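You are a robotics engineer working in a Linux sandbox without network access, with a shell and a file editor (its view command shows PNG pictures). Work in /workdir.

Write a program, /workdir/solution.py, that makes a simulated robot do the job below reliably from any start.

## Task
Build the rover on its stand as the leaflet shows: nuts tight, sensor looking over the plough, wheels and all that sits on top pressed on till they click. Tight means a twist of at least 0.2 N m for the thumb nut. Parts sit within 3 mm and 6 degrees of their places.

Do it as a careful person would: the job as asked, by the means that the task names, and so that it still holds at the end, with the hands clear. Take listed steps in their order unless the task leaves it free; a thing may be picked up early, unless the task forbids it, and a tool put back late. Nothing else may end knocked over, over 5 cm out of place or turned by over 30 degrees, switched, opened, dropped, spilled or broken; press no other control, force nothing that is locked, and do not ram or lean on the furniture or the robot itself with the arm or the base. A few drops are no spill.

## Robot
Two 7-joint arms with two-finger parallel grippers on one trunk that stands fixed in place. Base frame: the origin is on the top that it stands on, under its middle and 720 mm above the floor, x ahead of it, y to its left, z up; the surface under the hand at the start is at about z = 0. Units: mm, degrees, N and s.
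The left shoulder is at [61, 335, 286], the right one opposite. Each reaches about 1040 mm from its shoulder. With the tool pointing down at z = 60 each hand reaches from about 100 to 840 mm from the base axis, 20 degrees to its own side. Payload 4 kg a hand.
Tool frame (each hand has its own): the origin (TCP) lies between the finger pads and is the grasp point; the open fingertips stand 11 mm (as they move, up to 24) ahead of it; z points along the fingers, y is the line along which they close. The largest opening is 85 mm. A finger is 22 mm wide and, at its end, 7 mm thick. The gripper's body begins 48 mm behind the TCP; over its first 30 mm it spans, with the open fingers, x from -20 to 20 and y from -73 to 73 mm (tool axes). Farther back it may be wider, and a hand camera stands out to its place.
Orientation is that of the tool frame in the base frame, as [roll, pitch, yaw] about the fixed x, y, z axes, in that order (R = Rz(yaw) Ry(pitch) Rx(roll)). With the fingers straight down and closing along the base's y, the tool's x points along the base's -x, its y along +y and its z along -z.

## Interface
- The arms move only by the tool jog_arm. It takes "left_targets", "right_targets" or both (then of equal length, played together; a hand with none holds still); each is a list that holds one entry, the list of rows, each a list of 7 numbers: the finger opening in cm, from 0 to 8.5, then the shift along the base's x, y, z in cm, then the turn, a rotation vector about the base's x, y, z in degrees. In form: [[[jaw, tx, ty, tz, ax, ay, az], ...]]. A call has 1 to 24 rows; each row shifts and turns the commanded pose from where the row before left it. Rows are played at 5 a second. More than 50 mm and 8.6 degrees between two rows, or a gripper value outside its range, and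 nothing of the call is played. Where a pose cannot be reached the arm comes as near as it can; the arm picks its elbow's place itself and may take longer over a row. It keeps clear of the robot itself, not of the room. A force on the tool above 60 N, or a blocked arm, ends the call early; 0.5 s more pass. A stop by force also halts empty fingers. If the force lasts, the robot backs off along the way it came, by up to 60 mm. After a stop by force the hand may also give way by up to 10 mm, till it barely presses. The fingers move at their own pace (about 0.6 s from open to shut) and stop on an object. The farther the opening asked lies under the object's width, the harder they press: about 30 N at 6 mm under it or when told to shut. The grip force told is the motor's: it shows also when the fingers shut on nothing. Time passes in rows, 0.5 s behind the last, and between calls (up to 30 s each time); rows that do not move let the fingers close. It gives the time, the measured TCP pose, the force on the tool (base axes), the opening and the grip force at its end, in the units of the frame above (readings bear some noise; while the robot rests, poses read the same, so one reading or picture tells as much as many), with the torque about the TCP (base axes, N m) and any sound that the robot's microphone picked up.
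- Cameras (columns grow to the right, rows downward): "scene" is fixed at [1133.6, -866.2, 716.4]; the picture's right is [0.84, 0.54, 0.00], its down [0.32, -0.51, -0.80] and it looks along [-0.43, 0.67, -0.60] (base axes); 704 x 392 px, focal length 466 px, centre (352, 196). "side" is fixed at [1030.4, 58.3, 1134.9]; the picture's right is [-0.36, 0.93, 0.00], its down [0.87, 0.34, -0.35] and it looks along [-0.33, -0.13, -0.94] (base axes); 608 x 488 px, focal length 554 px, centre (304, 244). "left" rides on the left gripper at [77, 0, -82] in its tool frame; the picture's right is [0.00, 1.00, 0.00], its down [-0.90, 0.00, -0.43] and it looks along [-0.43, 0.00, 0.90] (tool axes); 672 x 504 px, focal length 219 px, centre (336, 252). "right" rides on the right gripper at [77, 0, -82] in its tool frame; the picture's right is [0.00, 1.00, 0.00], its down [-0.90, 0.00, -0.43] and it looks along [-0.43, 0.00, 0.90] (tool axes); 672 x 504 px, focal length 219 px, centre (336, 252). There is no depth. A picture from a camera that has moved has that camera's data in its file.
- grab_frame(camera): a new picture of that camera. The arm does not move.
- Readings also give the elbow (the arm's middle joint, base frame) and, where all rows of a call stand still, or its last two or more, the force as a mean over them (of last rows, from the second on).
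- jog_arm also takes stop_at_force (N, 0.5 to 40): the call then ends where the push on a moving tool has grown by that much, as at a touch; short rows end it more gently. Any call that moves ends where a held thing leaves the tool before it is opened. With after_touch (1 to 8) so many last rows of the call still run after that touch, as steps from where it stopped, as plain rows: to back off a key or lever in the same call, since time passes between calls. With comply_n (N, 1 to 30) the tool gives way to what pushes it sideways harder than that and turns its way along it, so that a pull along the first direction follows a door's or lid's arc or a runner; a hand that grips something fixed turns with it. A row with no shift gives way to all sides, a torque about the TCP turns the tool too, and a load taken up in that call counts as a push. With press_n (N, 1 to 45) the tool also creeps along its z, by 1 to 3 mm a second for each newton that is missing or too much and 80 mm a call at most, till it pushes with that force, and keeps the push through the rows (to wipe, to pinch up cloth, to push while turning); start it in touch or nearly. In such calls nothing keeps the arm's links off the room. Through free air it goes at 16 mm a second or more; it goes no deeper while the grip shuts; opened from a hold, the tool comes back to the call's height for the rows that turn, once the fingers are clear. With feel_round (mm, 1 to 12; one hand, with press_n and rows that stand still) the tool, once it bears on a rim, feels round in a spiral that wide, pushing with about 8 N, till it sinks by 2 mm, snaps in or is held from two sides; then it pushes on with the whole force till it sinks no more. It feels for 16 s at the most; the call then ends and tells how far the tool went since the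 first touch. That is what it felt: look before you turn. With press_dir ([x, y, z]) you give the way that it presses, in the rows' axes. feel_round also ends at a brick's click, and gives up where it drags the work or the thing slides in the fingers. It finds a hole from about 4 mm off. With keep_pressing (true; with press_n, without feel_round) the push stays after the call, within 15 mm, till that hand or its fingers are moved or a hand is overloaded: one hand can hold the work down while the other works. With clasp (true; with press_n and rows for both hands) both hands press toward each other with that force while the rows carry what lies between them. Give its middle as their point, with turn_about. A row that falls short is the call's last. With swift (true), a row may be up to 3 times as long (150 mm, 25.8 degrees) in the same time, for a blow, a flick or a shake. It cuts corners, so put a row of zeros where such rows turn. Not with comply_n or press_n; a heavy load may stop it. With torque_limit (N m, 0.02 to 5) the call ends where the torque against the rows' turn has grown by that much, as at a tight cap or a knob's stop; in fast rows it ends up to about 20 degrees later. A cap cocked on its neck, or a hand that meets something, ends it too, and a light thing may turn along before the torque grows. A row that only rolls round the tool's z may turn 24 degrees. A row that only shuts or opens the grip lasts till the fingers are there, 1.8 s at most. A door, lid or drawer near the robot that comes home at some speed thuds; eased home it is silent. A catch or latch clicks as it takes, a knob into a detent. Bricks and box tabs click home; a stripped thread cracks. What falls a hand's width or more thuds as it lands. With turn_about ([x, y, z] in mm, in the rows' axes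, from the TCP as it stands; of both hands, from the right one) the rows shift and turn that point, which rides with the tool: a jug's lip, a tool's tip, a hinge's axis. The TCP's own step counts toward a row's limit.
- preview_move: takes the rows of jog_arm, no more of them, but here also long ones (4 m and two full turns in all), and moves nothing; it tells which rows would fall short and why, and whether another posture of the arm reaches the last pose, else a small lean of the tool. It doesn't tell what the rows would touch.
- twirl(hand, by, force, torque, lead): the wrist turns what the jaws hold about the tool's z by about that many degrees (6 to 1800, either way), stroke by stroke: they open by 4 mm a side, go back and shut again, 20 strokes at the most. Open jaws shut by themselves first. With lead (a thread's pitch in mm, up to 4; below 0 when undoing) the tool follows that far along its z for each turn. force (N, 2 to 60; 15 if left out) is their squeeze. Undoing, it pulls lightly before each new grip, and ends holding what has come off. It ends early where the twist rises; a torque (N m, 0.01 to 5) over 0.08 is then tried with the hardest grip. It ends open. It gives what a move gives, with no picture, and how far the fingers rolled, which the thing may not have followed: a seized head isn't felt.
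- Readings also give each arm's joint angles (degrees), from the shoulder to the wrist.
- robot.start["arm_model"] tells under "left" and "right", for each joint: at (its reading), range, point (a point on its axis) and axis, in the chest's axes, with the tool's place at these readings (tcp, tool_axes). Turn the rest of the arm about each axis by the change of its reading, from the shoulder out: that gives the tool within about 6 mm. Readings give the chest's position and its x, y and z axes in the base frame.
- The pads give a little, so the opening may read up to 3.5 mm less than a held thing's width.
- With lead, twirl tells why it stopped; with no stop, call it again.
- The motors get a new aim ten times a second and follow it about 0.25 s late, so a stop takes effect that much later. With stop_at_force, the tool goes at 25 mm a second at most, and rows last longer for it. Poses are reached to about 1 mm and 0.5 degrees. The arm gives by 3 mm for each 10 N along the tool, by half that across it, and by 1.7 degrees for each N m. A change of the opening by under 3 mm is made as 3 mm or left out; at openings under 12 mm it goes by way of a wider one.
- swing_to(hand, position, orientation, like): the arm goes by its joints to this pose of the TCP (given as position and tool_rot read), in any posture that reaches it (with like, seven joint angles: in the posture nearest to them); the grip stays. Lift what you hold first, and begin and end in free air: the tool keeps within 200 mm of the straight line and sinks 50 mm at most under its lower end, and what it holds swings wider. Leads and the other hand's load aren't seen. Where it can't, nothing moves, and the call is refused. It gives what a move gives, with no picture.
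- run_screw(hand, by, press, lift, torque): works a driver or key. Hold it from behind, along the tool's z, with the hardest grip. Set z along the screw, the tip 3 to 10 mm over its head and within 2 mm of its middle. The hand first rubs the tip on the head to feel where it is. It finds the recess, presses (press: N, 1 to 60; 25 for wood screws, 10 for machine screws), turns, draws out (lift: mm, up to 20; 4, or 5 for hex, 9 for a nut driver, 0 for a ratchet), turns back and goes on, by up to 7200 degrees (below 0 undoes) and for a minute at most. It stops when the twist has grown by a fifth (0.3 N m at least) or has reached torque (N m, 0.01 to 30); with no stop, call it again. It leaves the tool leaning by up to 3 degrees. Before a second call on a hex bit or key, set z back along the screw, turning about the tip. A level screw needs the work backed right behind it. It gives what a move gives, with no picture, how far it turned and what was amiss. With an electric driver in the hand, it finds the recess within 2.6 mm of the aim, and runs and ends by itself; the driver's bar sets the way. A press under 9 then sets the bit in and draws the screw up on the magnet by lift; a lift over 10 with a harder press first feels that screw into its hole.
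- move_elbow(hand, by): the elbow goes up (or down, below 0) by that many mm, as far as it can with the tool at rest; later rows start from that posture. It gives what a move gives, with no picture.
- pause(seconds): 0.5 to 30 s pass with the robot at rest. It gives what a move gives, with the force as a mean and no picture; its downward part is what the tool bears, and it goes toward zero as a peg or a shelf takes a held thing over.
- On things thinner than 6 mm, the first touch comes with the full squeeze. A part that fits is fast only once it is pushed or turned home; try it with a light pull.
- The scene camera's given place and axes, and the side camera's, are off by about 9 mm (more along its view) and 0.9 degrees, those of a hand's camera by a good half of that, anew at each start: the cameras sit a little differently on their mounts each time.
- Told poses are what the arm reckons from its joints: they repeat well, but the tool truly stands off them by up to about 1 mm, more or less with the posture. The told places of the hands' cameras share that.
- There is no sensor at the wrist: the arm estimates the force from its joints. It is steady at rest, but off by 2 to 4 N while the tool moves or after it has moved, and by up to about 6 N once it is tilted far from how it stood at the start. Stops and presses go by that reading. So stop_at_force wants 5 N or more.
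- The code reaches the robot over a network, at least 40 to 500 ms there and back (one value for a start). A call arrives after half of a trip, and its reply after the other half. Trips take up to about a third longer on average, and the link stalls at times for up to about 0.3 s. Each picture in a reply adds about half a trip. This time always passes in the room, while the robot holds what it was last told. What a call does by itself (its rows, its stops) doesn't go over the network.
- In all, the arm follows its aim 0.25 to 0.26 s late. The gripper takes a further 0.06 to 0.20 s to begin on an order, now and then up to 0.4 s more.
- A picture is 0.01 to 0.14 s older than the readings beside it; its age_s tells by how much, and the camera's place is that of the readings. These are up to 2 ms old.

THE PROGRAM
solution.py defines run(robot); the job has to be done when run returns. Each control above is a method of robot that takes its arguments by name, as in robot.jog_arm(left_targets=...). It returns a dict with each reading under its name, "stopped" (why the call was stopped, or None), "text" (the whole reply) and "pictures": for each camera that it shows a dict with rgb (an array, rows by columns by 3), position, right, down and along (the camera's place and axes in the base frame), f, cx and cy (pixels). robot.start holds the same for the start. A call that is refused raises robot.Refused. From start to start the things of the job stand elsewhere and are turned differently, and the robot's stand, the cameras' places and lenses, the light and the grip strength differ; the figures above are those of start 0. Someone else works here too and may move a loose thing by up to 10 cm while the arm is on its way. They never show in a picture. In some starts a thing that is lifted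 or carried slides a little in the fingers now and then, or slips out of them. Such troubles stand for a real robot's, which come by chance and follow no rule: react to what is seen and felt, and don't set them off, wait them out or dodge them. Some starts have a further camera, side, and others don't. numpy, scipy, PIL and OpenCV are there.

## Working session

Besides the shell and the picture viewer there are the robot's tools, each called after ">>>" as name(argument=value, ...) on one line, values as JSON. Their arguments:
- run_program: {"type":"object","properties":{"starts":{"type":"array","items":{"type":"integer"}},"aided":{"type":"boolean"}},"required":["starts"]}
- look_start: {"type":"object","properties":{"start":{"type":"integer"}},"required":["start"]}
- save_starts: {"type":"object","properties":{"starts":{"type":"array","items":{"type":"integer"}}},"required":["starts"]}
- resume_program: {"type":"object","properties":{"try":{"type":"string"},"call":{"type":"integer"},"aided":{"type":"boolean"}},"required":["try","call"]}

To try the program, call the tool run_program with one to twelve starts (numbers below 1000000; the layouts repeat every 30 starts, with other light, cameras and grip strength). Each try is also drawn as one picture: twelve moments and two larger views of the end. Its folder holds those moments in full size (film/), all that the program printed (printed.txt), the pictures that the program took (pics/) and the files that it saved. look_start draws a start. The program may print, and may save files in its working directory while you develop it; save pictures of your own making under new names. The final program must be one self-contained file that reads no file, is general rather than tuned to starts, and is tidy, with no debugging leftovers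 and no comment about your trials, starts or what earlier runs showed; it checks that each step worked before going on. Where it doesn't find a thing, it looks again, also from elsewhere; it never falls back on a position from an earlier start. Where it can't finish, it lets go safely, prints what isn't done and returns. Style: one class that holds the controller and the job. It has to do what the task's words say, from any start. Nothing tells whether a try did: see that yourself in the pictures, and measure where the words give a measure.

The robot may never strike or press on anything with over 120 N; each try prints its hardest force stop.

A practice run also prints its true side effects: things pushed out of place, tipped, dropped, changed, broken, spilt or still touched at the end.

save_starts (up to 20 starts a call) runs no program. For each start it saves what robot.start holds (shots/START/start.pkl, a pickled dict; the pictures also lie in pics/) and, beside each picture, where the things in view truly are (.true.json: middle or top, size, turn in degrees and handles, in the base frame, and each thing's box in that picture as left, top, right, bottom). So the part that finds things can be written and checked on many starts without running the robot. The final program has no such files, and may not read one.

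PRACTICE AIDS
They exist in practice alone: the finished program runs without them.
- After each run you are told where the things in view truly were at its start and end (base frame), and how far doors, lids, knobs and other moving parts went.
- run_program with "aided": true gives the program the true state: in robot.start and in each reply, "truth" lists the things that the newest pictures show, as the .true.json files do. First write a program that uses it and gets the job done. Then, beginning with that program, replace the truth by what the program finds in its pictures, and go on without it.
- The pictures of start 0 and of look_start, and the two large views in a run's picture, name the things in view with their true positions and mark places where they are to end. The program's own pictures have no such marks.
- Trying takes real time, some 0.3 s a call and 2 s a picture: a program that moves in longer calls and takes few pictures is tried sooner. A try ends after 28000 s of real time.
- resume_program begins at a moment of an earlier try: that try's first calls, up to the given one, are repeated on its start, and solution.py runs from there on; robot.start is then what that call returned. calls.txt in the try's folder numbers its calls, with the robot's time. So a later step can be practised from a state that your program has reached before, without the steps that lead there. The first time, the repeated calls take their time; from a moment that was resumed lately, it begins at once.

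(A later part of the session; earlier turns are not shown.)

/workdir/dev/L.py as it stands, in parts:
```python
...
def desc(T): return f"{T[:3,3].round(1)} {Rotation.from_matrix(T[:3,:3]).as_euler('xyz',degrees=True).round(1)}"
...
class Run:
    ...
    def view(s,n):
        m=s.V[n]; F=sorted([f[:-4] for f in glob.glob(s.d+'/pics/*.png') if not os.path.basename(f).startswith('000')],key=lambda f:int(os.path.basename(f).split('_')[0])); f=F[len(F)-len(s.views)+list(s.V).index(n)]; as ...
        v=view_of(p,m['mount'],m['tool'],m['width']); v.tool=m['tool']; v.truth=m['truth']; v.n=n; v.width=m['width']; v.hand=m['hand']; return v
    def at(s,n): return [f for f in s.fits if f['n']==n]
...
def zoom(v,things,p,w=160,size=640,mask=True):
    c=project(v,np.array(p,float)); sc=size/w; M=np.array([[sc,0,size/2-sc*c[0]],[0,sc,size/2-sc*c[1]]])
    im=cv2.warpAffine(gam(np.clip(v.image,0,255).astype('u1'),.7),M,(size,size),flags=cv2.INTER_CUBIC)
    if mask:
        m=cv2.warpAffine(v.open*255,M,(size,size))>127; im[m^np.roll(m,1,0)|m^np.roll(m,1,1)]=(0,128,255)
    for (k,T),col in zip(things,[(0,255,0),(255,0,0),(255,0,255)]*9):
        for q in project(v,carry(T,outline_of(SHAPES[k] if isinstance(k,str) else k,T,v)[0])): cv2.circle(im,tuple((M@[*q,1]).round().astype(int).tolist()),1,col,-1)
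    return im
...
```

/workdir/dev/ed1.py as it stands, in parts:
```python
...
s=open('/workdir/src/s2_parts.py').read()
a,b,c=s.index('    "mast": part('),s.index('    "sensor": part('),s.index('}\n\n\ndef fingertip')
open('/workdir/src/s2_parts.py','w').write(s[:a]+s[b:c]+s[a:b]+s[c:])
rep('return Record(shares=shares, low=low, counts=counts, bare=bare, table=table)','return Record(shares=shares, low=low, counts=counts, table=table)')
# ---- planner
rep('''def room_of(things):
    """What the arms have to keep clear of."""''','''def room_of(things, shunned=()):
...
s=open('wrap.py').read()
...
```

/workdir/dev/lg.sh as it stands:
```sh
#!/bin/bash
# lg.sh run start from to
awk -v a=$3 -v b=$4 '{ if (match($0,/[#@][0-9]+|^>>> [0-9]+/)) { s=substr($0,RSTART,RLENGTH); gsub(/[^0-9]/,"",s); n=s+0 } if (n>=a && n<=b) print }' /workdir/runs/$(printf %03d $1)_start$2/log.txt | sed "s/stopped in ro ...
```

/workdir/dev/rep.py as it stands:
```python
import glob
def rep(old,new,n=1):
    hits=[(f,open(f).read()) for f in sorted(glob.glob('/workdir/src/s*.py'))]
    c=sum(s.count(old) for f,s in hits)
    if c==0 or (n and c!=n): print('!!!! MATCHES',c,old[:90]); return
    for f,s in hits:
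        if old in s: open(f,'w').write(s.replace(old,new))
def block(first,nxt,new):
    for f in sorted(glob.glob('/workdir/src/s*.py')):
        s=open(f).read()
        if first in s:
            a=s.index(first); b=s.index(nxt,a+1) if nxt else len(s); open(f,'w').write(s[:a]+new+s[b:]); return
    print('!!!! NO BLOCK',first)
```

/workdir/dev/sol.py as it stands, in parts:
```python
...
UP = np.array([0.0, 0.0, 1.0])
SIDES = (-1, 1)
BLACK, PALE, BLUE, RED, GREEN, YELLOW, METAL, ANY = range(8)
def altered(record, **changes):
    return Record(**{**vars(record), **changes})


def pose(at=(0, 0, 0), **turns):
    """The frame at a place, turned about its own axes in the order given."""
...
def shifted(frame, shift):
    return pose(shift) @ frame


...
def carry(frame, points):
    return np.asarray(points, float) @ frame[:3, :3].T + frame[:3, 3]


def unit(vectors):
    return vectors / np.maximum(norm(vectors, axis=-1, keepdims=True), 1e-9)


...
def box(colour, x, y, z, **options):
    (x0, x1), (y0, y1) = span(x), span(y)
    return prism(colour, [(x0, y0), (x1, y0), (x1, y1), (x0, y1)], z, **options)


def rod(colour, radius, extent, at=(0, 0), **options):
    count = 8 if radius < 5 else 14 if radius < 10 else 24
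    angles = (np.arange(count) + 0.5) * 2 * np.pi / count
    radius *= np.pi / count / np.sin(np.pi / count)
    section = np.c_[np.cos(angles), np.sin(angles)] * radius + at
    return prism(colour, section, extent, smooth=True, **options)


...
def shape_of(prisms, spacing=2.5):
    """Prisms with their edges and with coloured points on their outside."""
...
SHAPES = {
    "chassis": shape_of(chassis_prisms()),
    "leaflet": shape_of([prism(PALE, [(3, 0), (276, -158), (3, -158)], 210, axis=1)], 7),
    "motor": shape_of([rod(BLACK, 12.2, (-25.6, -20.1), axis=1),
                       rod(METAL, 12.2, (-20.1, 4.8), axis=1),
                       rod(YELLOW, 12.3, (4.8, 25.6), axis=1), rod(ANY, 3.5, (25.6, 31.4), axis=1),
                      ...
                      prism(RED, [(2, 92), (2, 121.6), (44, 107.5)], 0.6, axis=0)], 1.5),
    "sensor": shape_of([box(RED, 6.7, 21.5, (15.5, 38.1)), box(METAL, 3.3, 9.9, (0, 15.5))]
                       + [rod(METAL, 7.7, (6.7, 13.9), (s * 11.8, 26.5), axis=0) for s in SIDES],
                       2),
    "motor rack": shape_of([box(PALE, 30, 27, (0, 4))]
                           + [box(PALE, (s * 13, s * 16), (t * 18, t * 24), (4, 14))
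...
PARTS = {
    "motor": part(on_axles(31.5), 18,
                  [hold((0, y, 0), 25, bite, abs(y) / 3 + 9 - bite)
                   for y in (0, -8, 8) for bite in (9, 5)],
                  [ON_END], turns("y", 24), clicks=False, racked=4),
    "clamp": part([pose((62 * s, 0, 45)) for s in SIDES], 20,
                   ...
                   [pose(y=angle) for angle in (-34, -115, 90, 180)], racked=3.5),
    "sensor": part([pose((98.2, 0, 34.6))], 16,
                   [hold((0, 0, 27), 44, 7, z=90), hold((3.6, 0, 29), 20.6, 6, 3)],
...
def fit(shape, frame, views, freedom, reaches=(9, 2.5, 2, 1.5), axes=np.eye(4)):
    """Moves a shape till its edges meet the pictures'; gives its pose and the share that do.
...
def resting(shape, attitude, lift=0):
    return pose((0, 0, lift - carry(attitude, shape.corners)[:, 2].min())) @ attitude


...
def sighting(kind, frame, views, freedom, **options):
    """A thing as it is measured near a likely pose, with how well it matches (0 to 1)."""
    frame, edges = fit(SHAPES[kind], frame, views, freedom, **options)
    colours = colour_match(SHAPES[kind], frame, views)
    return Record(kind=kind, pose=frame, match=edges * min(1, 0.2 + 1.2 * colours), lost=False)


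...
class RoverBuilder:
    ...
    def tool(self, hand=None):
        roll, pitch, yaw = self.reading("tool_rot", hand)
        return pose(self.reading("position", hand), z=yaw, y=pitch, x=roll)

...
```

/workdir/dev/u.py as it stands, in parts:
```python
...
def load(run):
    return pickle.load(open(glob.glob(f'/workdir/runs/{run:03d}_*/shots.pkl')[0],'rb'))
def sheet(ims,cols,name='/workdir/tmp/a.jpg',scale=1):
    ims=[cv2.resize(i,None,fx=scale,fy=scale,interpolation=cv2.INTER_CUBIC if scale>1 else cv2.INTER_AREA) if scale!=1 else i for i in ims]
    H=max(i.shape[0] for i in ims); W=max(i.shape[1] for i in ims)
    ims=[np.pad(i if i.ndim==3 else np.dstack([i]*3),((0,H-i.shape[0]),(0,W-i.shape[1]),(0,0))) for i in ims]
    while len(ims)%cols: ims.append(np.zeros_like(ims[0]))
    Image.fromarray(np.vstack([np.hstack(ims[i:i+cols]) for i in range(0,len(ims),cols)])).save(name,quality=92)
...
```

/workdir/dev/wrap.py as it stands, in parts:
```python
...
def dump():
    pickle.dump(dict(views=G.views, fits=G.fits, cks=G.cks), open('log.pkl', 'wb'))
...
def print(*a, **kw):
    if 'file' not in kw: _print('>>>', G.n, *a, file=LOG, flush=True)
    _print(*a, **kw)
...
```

```bash
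cd /workdir/dev; ./lg.sh 15 12 240 341 | grep -v "^ld\|rover\|twirl"; ./lg.sh 15 15 246 299| grep -v "^ld\|rover\|twirl"; ./lg.sh 15 27 52 76;  ./lg.sh 15 27 161 182
```

```text
#244 t443.7 swing_to {} off [132.9 122.3 90.5|-0.5 0.7 23.8] F [-2.1, -6.8, -1.4] w 0 stopped (left hand): the held thing left the too  
>>> 244 Trying again: the nut slipped out of the fingers.
@252 t462.1 nut: nut from [559.6 253.2  -0. ] to [420.  109.9   0. ] left cost 6 lean 12/12 w28 open 44/44 TABLE
approach #255 nut 0.68 [-0.5 -0.7 0|0 0 0] truth[0.9 0.5 0.6]
#270 t497.5 {stop: 5} off [-0.5 0.5 0.5|0.1 0.2 -0.2] F [-0.6, 1.1, -0.3] w 28.0  force
@272 t500.7 nut: nut from [420.  109.9   0. ] to [ 578.8 -150.2   63. ] right cost 1 lean 0/0 w28 open 44/44 SEAT
approach #277 nut 0.70 [0.4 0.8 0|0 0 0] truth[0.6 0.3 0.6]
#296 t545.0 {stop: 6} off [-0.5 -0.5 5.0|-0.1 0.1 -0.2] F [-0.5, -1.7, -0.5] w 27.6  force
is_seated #309 nut 0.61 [-0.2 0.1 -0.1|0.1 0.2 0] truth[ 1.  -0.  -0.3]
@309 t740.8 nut: nut from [725.9 -63.5   0.2] to [760.9 -63.5   0.2] right cost 5 lean 24/24 DRAG
approach #312 nut 0.59 [0 -0.2 0|0 0 -0.2] truth[0.2 0.7 0.4]
#316 t760.4 {press_n: 7} off [767.0, -59.6, 26.2] F [-4.9, -0.9, 5.9] w 0 None  
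@325 t774.6 nut: nut from [715.2 -69.    0.1] to [690.5 -44.2   0.1] right cost 19 lean 0/0 DRAG
approach #328 nut 0.58 [-1.0 -0.6 0|0 0 0] truth[1.7 0.6 0.5]
#332 t797.1 {press_n: 7} off [687.0, -32.8, 28.0] F [-0.4, -1.9, -1.1] w 0 None  
@340 t815.2 nut: nut from [707.6 -59.2  13.7] to [672.6 -59.2  13.7] right cost 3 lean 24/24 DRAG
is_seated #246 nut 0.58 [0.1 0.1 -0.2|-0.2 0.3 0] truth[-0.2  0.4  0.1]
@246 t589.8 nut: nut from [ 657.  -468.6    0.5] to [ 703.8 -149.9   63. ] right cost 0 lean 0/0 w28 open 44/44 SEAT
approach #249 nut 0.68 [-0.8 0.3 0|0 0 -0.1] truth[-0.2 -0.8  0.1]
#260 t619.9 swing_to {} off [3.6 -119.6 47.4|0.3 0.2 0] F [-0.9, 3.7, 1.0] w 0 stopped (right hand): the held thing left the to HEARD thud 
>>> 260 Trying again: the nut slipped out of the fingers.
@268 t631.2 nut: nut from [ 790.9 -376.2   15. ] to [ 766.1 -351.5   15. ] right cost 2 lean 24/24 DRAG
approach #271 nut 0.56 [-1.8 0.8 0|0 0 0] truth[-0.1 -0.6  0.4]
#275 t656.4 {press_n: 7} off [765.7, -355.0, 41.0] F [1.7, -2.2, 5.5] w 0 None  
@283 t674.7 nut: nut from [ 771.4 -354.3   15. ] to [ 736.4 -354.3   15. ] right cost 2 lean 24/24 DRAG
approach #286 nut 0.57 [-0.8 0.7 0|0 0 0] truth[-0.7 -0.4  0.4]
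#290 t699.5 {press_n: 7} off [737.0, -356.0, 41.1] F [3.3, -0.6, 6.3] w 0 None  
@298 t717.6 nut: nut from [ 741.6 -354.1   15.2] to [ 716.8 -329.4   15.2] right cost 1 lean 0/0 DRAG
is_seated #52 motor 0.60 [0.3 -0.2 0.6|0.3 0 -0.4] truth[-0.8 -1.3 -0.8]
@52 t127.6 motor: motor from [616.9  74.7  16.6] to [ 528.8 -168.3   42.3] left cost 4 lean 0/0 w25 open 41/35 SEAT
approach #56 motor 0.71 [0.2 -0.1 0|0 0 -0.2] truth[-0.3  0.2 -0.6]
ld #66 motor 0.50 [2.8 0.3 0|0 1.9 -0.1] truth[ 0.1 -2.7 -3.7]
ld #66 motor 0.59 [0.6 0.3 2.5|0 0.5 0] truth[ 0.  -0.4 -1.2]
rover #66 0.59 [0.2 -0.2 0.3|0.2 -0.1 -0.2]
#68 t173.0 {stop: 9} off [1.0 -0.9 47.4|-0.3 0 -0.1] F [0.3, -1.6, -0.3] w 24.9  force
>>> 68 Trying again: the left hand met something on its way.
ld #71 motor 0.48 [1.9 -0.4 0|0 0.3 0] truth[ 0.4 -2.4 -3.6]
ld #71 motor 0.66 [-0.9 -0.4 3.0|0 -1.6 0.1] truth[ 0.4  0.5 -0.7]
@76 t189.4 motor: motor from [520.  -10.   12.2] to [ 528.8 -168.3   42.3] right cost 2 lean 0/0 w25 open 41/35 SEAT
is_seated #161 motor 0.64 [-0.1 -0.5 0.3|-0.2 0 0] truth[-0.  -0.6 -0.6]
@161 t362.8 clamp: clamp from [ 452.9 -455.3   -0.3] to [ 528.9 -199.8   45. ] right cost 4 lean 0/0 w34 open 50/50 SEAT
approach #164 clamp 0.69 [1.3 -0.1 0|0.2 0 -0.1] truth[-0.2 -0.6  0.4]
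#173 t386.4 {} off [-74.2 -255.4 -19.5|0.1 -0.3 4.6] F [-1.6, -0.7, 1.1] w 0  the held thing le  
>>> 173 Trying again: the clamp slipped out of the fingers.
@181 t405.4 clamp: clamp from [ 453.8 -460.6    0.5] to [ 528.9 -199.8   45. ] right cost 4 lean 0/0 w34 open 50/50 SEAT
```

```bash
cd /workdir/dev; ./lg.sh 15 10 574 760 | grep -v "Trying"; cat > v1.py <<'E'
from L import *
R=Run('015_start10'); ims=[]
for f in R.fits:
    if f['kind']=='sensor' and f['n']<765 and (not ims or f['n']!=n):
        n=f['n']; v=R.view(n); ims.append(zoom(v,[('sensor',f['prior'])],carry(f['prior'],[0,0,20]),170,400,False))
sheet(ims,5)
E
python v1.py
```

```text
is_seated #574 plough 0.78 [0.4 -0.4 0.2|0 0.2 -0.2] truth[ 0.2  0.7 -0.5]
@574 t1456.9 sensor: sensor from [598.6  72.9  -1.1] to [422.5 127.7   0. ] left cost 5 lean 0/0 w44 open 60/60 TABLE
approach #578 sensor 0.55 [0.3 -0.1 0|0 0 0] 
ld #587 sensor 0.54 [1.0 0.3 0|-0.2 0.4 0.2] 
ld #587 sensor 0.58 [-2.6 0.1 6.3|-0.3 7.2 0.4] 
#590 t1502.9 {stop: 5} off [-0.1 0.2 0.6|0.1 -0.1 0] F [-1.2, -0.2, 0.2] w 44.2  force
@592 t1506.1 sensor: sensor from [422.5 127.7   0. ] to [ 738.9 -149.8   34.6] right cost 4 lean 12/12 w44 open 60/60 SEAT
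approach #597 sensor 09 [2.8 -2.1 0|0 0 -0.2] 
@651 t1639.4 sensor: sensor from [427.7 122.9  14. ] to [462.7 122.9  14. ] left cost 0 lean 0/0 DRAG
approach #655 sensor 0.32 [-0.3 0.1 0|0 0 -1.3] 
@663 t1672.4 sensor: sensor from [412.8 137.1  -0. ] to [ 738.9 -149.8   34.6] right cost 5 lean 0/0 w44 open 60/60 SEAT
approach #667 sensor 0.16 [1.2 -2.4 0|0 0 0.2] 
@675 t1698.9 sensor: sensor from [427.6 123.7  14. ] to [462.6 123.7  14. ] left cost 0 lean 0/0 DRAG
approach #679 sensor 0.31 [1.4 -3.8 0|0 0 -3.0] 
@687 t1727.1 sensor: sensor from [389.5 161.4  13.7] to [500.   13.8   0. ] left cost 23 lean 45/45 w44 open 54/60 TABLE
approach #690 sensor 0.19 [1.4 -1.0 0|0 0 -2.0] 
@698 t1750.1 sensor: sensor from [389.6 160.8  13.9] to [497.5  12.8   0. ] right cost 23 lean 53/37 w44 open 60/60 TABLE
approach #702 sensor 0.33 [-0.3 1.3 0|0 0 0] 
@756 t1887.7 sensor: sensor from [427.4 121.9  14.4] to [462.4 121.9  14.4] left cost 0 lean 0/0 DRAG
approach #760 sensor 0.44 [2.3 -1.7 0|0 0 0.1] 
```

View /workdir/tmp/a.jpg

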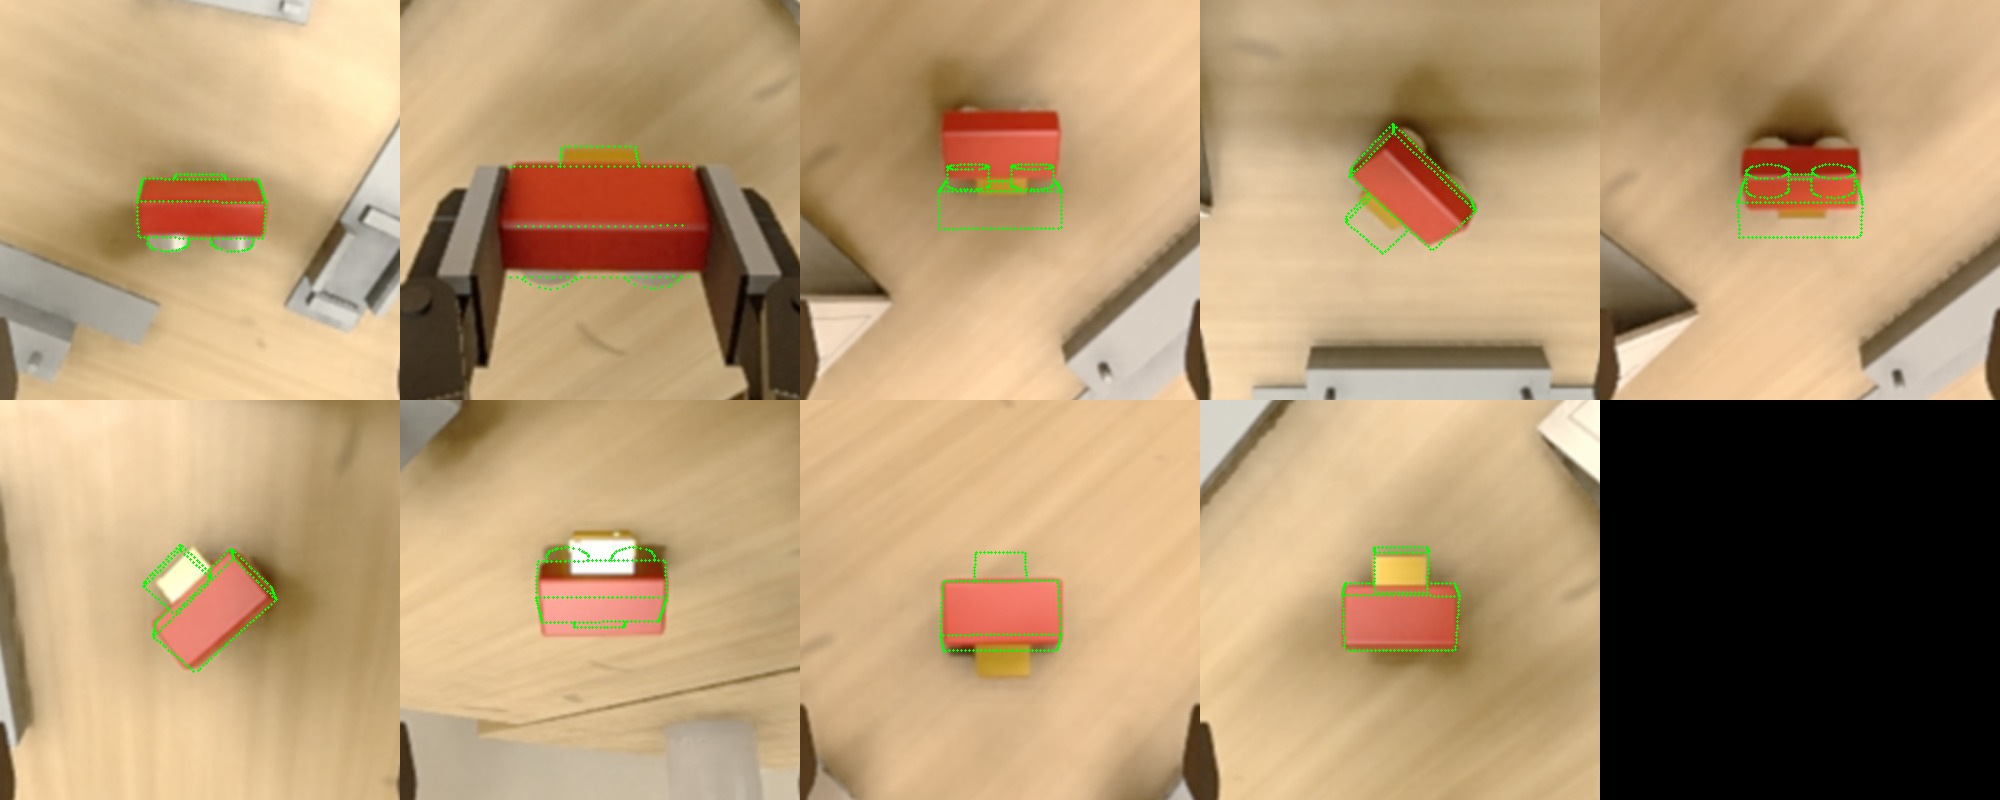

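```bash
cd /workdir/dev; cat > t12.py <<'E'
# collect in-hand data
from L import *
D=[]
for name in sorted(glob.glob('/workdir/runs/01[45]_*')):
    R=Run(name.split('/')[-1]); K=[k for k,c in R.cks]; seen=set()
    for f in R.fits:
        if f['by']!='measure_load' or f['n'] in seen or ('13' in name and f['n']>417): continue
        seen.add(f['n']); m=R.V[f['n']]; kind=f['kind']
        tr=[np.array(t['centre']) for t in m['truth'] if t['name'].endswith(kind)]
        c=min(tr,key=lambda c:norm(c-m['tool'][:3,3])) if tr else None
        D.append(dict(run=name.split('/')[-1],n=f['n'],move=max(k for k in K if k<f['n']),kind=kind,prior=f['prior'],centre=c,screens=f['screens'],tool=m['tool']))
pickle.dump(D,open('hand.pkl','wb'))
last=None;o=''
for d in D:
    if d['run']!=(last or [0])[0]: o+='\n'+d['run']+':'
    if (d['run'],d['move'])!=last: F=inv(d['tool'])@d['prior']; last=(d['run'],d['move']); e0=np.zeros(3)
    if d['centre'] is None: continue
    e=carry(inv(d['tool']),d['centre'])-carry(F,SHAPES[d['kind']].middle)
    if norm((e-e0)[[0,2]])>2.3: o+=f" {d['kind'][:3]}{d['n']-d['move']}({e[0]:.0f},{e[2]:.0f})"+(f"g{-d['tool'][2,0]:.1f}" if abs(d['tool'][2,0])>.1 else '')
    e0=e
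print(o,len(D))
E
python t12.py; ./lg.sh 15 26 582 660 | grep -v "^rover" | cut -c1-130 | awk '!/^ld/ || NR%2' | head -50
```

```text
014_start7: cla16(-1,3) plo16(2,7)g0.2
014_start8: con15(-0,4)g-0.2
015_start10: mot16(-1,2) cla16(3,5)g-0.7 bat16(-6,4)g-0.4
015_start11: mot16(-2,2)g-0.2
015_start12: mot15(1,3) cla14(-0,3)
015_start13:
015_start14: con16(-3,-1)g-0.4 plo30(-0,3)g0.2 plo54(2,7) plo15(-2,2)
015_start15:
015_start26: cla17(5,0)g-0.6 whe16(0,3) con17(-0,3)g-0.2 plo17(1,3)g0.4
015_start27: mot15(1,3) mot14(0,4) mot15(-1,2) cla16(2,-4)g0.4 whe15(1,2) 473
is_seated #582 plough 0.79 [0.1 0.1 0.4|0.3 0.6 0] truth[-0.8  0.1 -0.4]
@582 t1353.4 sensor: sensor from [584.5 230.8  -0.6] to [ 739.7 -150.2   34.6] right cost 12 lean 24/24 w44 open 60/60 SEAT
approach #585 sensor 0.56 [2.1 0.1 0|0 0 -0.1] 
ld #597 sensor 0.47 [-0.4 -0.3 0.9|-0.1 -0.4 0] 
ld #600 sensor 0.54 [-1.2 0 1.1|0.2 0.5 -0.2] 
#604 t1383.4 {stop: 6} off [0 -0.3 12.2|-0.1 0 -0.3] F [1.9, -0.8, -1.0] w 44.1  force
#605 t1400.8 {press_n: 25, feel_round: 3} off [0.4 -0.1 8.7|0.2 -0.7 -0.5] F [6.4, -0.5, 4.9] w 44.1 None  
ld #606 sensor 0.38 [2.2 0.1 3.5|0 -13.1 0] 
ld #608 sensor 0.55 [-0.4 -0.5 1.0|0 0.6 -0.1] 
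ld #611 sensor 0.51 [-1.5 0.4 1.4|0.2 0.4 -0.2] 
#615 t1408.8 {stop: 6} off [1.0 -0.2 16.3|0.1 0.1 -0.3] F [2.3, 0, 1.0] w 44.1  force
#616 t1412.1 {press_n: 25, feel_round: 3} off [0.7 0.1 4.5|0 -0.4 -0.2] F [0.7, -2.0, 2.3] w 44.1  it sank and bears HEARD snap 
ld #617 sensor 0.44 [8.9 0.7 -4.4|0.1 13.7 0.1] 
is_seated #621 sensor 0.57 [-0.3 0.4 0.9|-0.2 -0.6 0] 
@621 t1416.7 mast: mast from [717.6 220.7  -1.8] to [ 543.4 -150.3   27. ] left cost 2 lean 0/0 w4 open 20/20 SEAT
approach #625 mast 0.82 [0.1 0.4 0|0.1 0 -1.0] 
ld #637 mast 0.58 [-0.7 -0.3 0|0 0.3 0] 
ld #640 mast 0.60 [-0.1 0.4 0|0.1 -0.2 0.1] 
#644 t1452.1 {stop: 6} off [-0.1 1.1 8.9|-0.3 -0.1 -0.4] F [-1.2, -1.1, -1.4] w 3.9  force
#645 t1456.1 {press_n: 25, feel_round: 3} off [-0.2 0.1 -0.6|-0.2 0.4 -0.6] F [-1.1, -2.1, 1.2] w 3.9  it sank and bears  HEARD sn
ld #646 mast 0.62 [1.5 0 0|0.1 -0.2 0] 
is_seated #650 mast 0.54 [0.8 -0.8 -0.4|0.5 0.5 -0.4] 
is_seated #654 wheel 0.66 [-0.1 -0.1 -0.5|-1.7 -0.1 -0.2] truth[-0.9 -0.1  0.4]
is_seated #654 wheel 0.59 [-0.2 0.8 -0.6|1.4 0 -0.6] truth[-1.6  0.2  0.1]
is_seated #654 wheel 0.58 [-0.4 0.2 -0.5|2.2 -0.1 0.8] truth[-1.3 -0.5  0.3]
is_seated #654 wheel 0.60 [-0.5 -0.5 -0.4|-1.2 -0.3 -0.1] truth[-1.6 -0.4 -0. ]
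is_seated #654 deck 0.51 [-0.2 0.2 -0.5|-0.3 1.2 -0.4] truth[-1.6  0.1  1. ]
is_seated #654 controller 0.60 [-0.3 0 0.2|-0.1 -0.4 -0.4] truth[-1.6  0.3 -0.8]
is_seated #654 plough 0.56 [0.5 -0.1 -0.2|0.4 0.5 0] truth[-1.8  0.7 -0. ]
is_seated #654 sensor 0.49 [-0.1 0.3 1.9|-0.3 1.5 -0.4] 
is_seated #654 mast 0.58 [0 -0.7 -0.1|0.4 0.6 -0.6] 
>>> 659 The rover is built.
>>> 659 built 18 t 1482.5 real 1414 cpu 82 MB 423
```

```bash
cd /workdir/dev; cat > v1.py <<'E'
from L import *
def sensor(p): return shape_of([box(RED,p[0],p[1],(p[2],p[3])),box(ANY,p[4],p[5],(0,p[2]))]+[rod(METAL,p[6],(p[0],p[7]),(s*p[8],p[9]),axis=0) for s in SIDES],6)
p=np.array([6.7,21.5,15.5,38.1,3.3,9.9,7.7,13.9,11.8,26.5]); sh=sensor(p)
R=Run('015_start10'); f=R.at(655)[0]; V=[R.view(n) for n in R.V if 655<=n<=702]; V=[v for v in V if v.hand=='left']
T=max([fit(sh,shifted(resting(sh,f['prior']@pose((0,0,26),y=a)@pose((0,0,-26))),0*UP),V[:8],(6,6,3,8,8,8)) for a in(-40,-30,-20)],key=lambda r:r[1]); print(desc(T[0]),T[1]); T=T[0]
S=[(T,[v]) for v in [R.view(n) for n in(597,655,667,679,690,702)]]
for name in('015_start10','015_start26','015_start27'):
    R=Run(name); seen=set()
    for f in R.fits:
        if f['kind']=='sensor' and f['match']>.46 and f['n'] not in seen and f['n']<625: seen.add(f['n']); S.append((f['pose'],[altered(R.view(f['n']),screens=f['screens'])]))
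def score(p,upd=False):
    sh=sensor(p); r=[fit(sh,T,V,(1,1,1,3,3,3),(2.5,1.5)) for T,V in S]
    if upd: S[:]=[(a[0],s[1]) for a,s in zip(r,S)]
    return np.mean([a[1] for a in r])
for st in(.5,.4,.25,.2):
    best=score(p,True)
    for k in range(10):
        for d in(st,-st):
            q=p.copy(); q[k]+=d; s=score(q)
            if s>best: best,p=s,q; break
    print(p,best,len(S))
sheet([zoom(V[0],[(sensor(p),T)],carry(T,[0,0,20]),130,400,False) for T,V in S[:6:2]+S[4:5]+S[6::2]][:10],5)
E
python v1.py
```

```text
[424.2 125.4   1.2] [ -1.3  57.1 133.6] 0.6288865575015412
[ 6.7 21.5 16.  38.1  2.8 10.4  7.7 13.9 11.8 26.5] 0.5864268283883028 21
[ 6.7 21.5 15.6 38.1  2.4 10.   7.7 14.3 11.8 26.5] 0.5982303006844273 21
[ 6.7  21.5  15.85 38.1   2.15 10.    7.7  14.3  11.8  26.5 ] 0.6023537492201526 21
[ 6.7  21.5  15.65 37.9   2.15 10.    7.7  14.3  11.8  26.3 ] 0.6081312871465961 21
```

View /workdir/tmp/a.jpg

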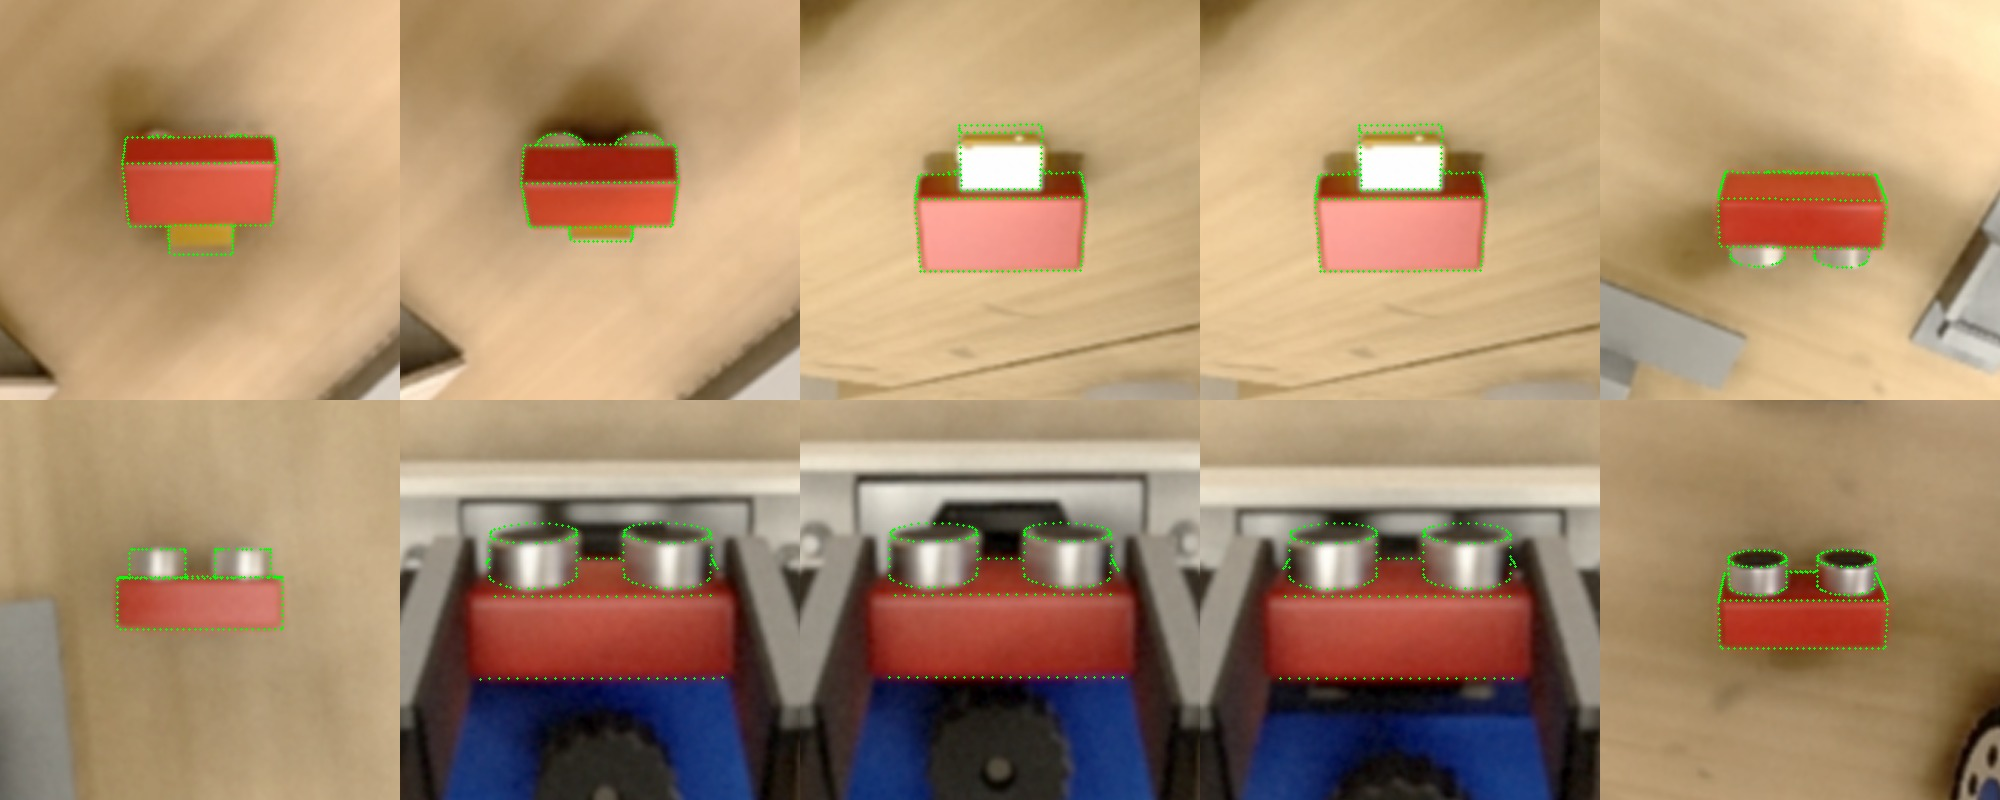

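```bash
cd /workdir/dev; python - <<'E'
from rep import *
block('    "sensor": shape_of(','    "motor rack"','''    "sensor": shape_of([box(RED, 6.7, 21.6, (15.7, 38)), box(ANY, 2.1, 10, (0, 15.7))]
                       + [rod(METAL, 7.7, (6.7, 14.3), (s * 11.8, 26.4), axis=0) for s in SIDES],
                       2),
''')
rep('pose((98.2, 0, 34.6))','pose((98.1, 0, 35.2))')
E
cat > t13.py <<'E'
from L import *
from multiprocessing import Pool
D=pickle.load(open('hand.pkl','rb'))
def two(th,z=.2,x=4):
    def f(kind,frame,v):
        a=sighting(kind,frame,[v],(x,1,z,.7,2,.7),axes=v.tool); b=sighting(kind,frame,[v],(9,1,9,1,14,1),axes=v.tool,reaches=(16,6,2.5,2,1.5))
        return b if b.match>a.match+th else a
    return f
def steps(pen,th):
    def f(kind,frame,v):
        c=[(sighting(kind,shifted(frame,-d*UP),[v],(2.5,1,.2,.7,2+d,.7),axes=v.tool,reaches=(6,2.5,2,1.5)),pen*(d>0)+d*.003) for d in(0,3,6)]
        c.append((sighting(kind,frame,[v],(9,1,9,1,14,1),axes=v.tool,reaches=(16,6,2.5,2,1.5)),th))
        return max(c,key=lambda p:p[0].match-p[1])[0]
    return f
ST={'none':lambda k,f,v:Record(pose=f,match=1),'A':two(.1),'B':two(.04),'z1':two(.08,.7),'st':steps(.03,.1)}
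def one(name):
    R=Run(name); O=[]; last=None
    for d in D:
        if d['run']!=name or d['centre'] is None: continue
        v=R.view(d['n']); v.screens=d['screens']
        if d['move']!=last: F={k:inv(v.tool)@d['prior'] for k in ST}; last=d['move']; c=0
        c+=1
        if c>2: continue
        e=[]
        for k,f in ST.items():
            s=f(d['kind'],v.tool@F[k],v); F[k]=inv(v.tool)@s.pose; w=carry(s.pose,SHAPES[d['kind']].middle)-d['centre']; e.append((w@unit(v.tool[:3,0]*[1,1,0]),w[2],s.match))
        O.append((d['kind'],e))
    return O
if __name__=='__main__':
    O=sum(Pool(2).map(one,sorted({d['run'] for d in D}),1),[])
    for kind in list(PARTS)[:8]+['']:
        E=np.array([e for k,e in O if kind in k]); print(f'{kind:10}',' | '.join(f'{k} {np.sqrt((E[:,j,0]**2).mean()):.1f} {abs(E[:,j,0]).max():.1f} z{np.sqrt((E[:,j,1]**2).mean()):.1f}' for j,k in enumerate(ST)),np.percentile(E[:,-1,2],[0,10,50]))
E
time python t13.py
```

```text
motor      none 1.0 2.3 z1.3 | A 1.2 3.1 z0.9 | B 1.1 2.9 z0.7 | z1 1.2 2.9 z0.8 | st 1.2 3.1 z0.8 [0.45 0.51 0.61]
clamp      none 1.4 5.6 z1.3 | A 0.9 2.5 z0.8 | B 0.9 2.5 z0.9 | z1 0.9 2.3 z0.8 | st 0.9 2.1 z0.8 [0.46 0.49 0.58]
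nut        none 1.0 1.9 z0.7 | A 1.1 2.7 z0.7 | B 1.2 2.7 z1.1 | z1 1.1 2.7 z0.9 | st 1.4 3.9 z1.6 [0.27 0.3  0.39]
wheel      none 0.9 1.8 z1.0 | A 1.0 2.4 z0.7 | B 0.9 2.4 z0.6 | z1 1.0 2.3 z0.6 | st 1.0 2.4 z0.7 [0.38 0.43 0.54]
battery    none 1.1 3.7 z1.7 | A 0.6 1.1 z0.6 | B 0.7 1.1 z0.7 | z1 0.6 1.1 z0.4 | st 0.7 1.1 z0.8 [0.51 0.53 0.57]
deck       none 0.7 1.4 z0.9 | A 0.6 0.9 z0.4 | B 0.6 0.9 z0.5 | z1 0.6 1.0 z0.5 | st 0.6 0.9 z0.4 [0.45 0.46 0.51]
controller none 1.1 2.7 z2.3 | A 0.4 0.7 z1.0 | B 0.4 0.7 z1.2 | z1 0.4 0.9 z1.2 | st 0.8 2.2 z2.2 [0.21 0.36 0.67]
plough     none 1.0 1.8 z2.0 | A 0.6 1.6 z1.3 | B 0.6 1.6 z1.1 | z1 0.6 1.5 z1.1 | st 0.6 1.6 z1.1 [0.24 0.39 0.68]
           none 1.1 5.6 z1.3 | A 1.0 3.1 z0.8 | B 1.0 2.9 z0.8 | z1 1.0 2.9 z0.8 | st 1.1 3.9 z1.0 [0.21 0.4  0.57]
real	0m50.958s
user	1m28.689s
sys	0m1.397s
```

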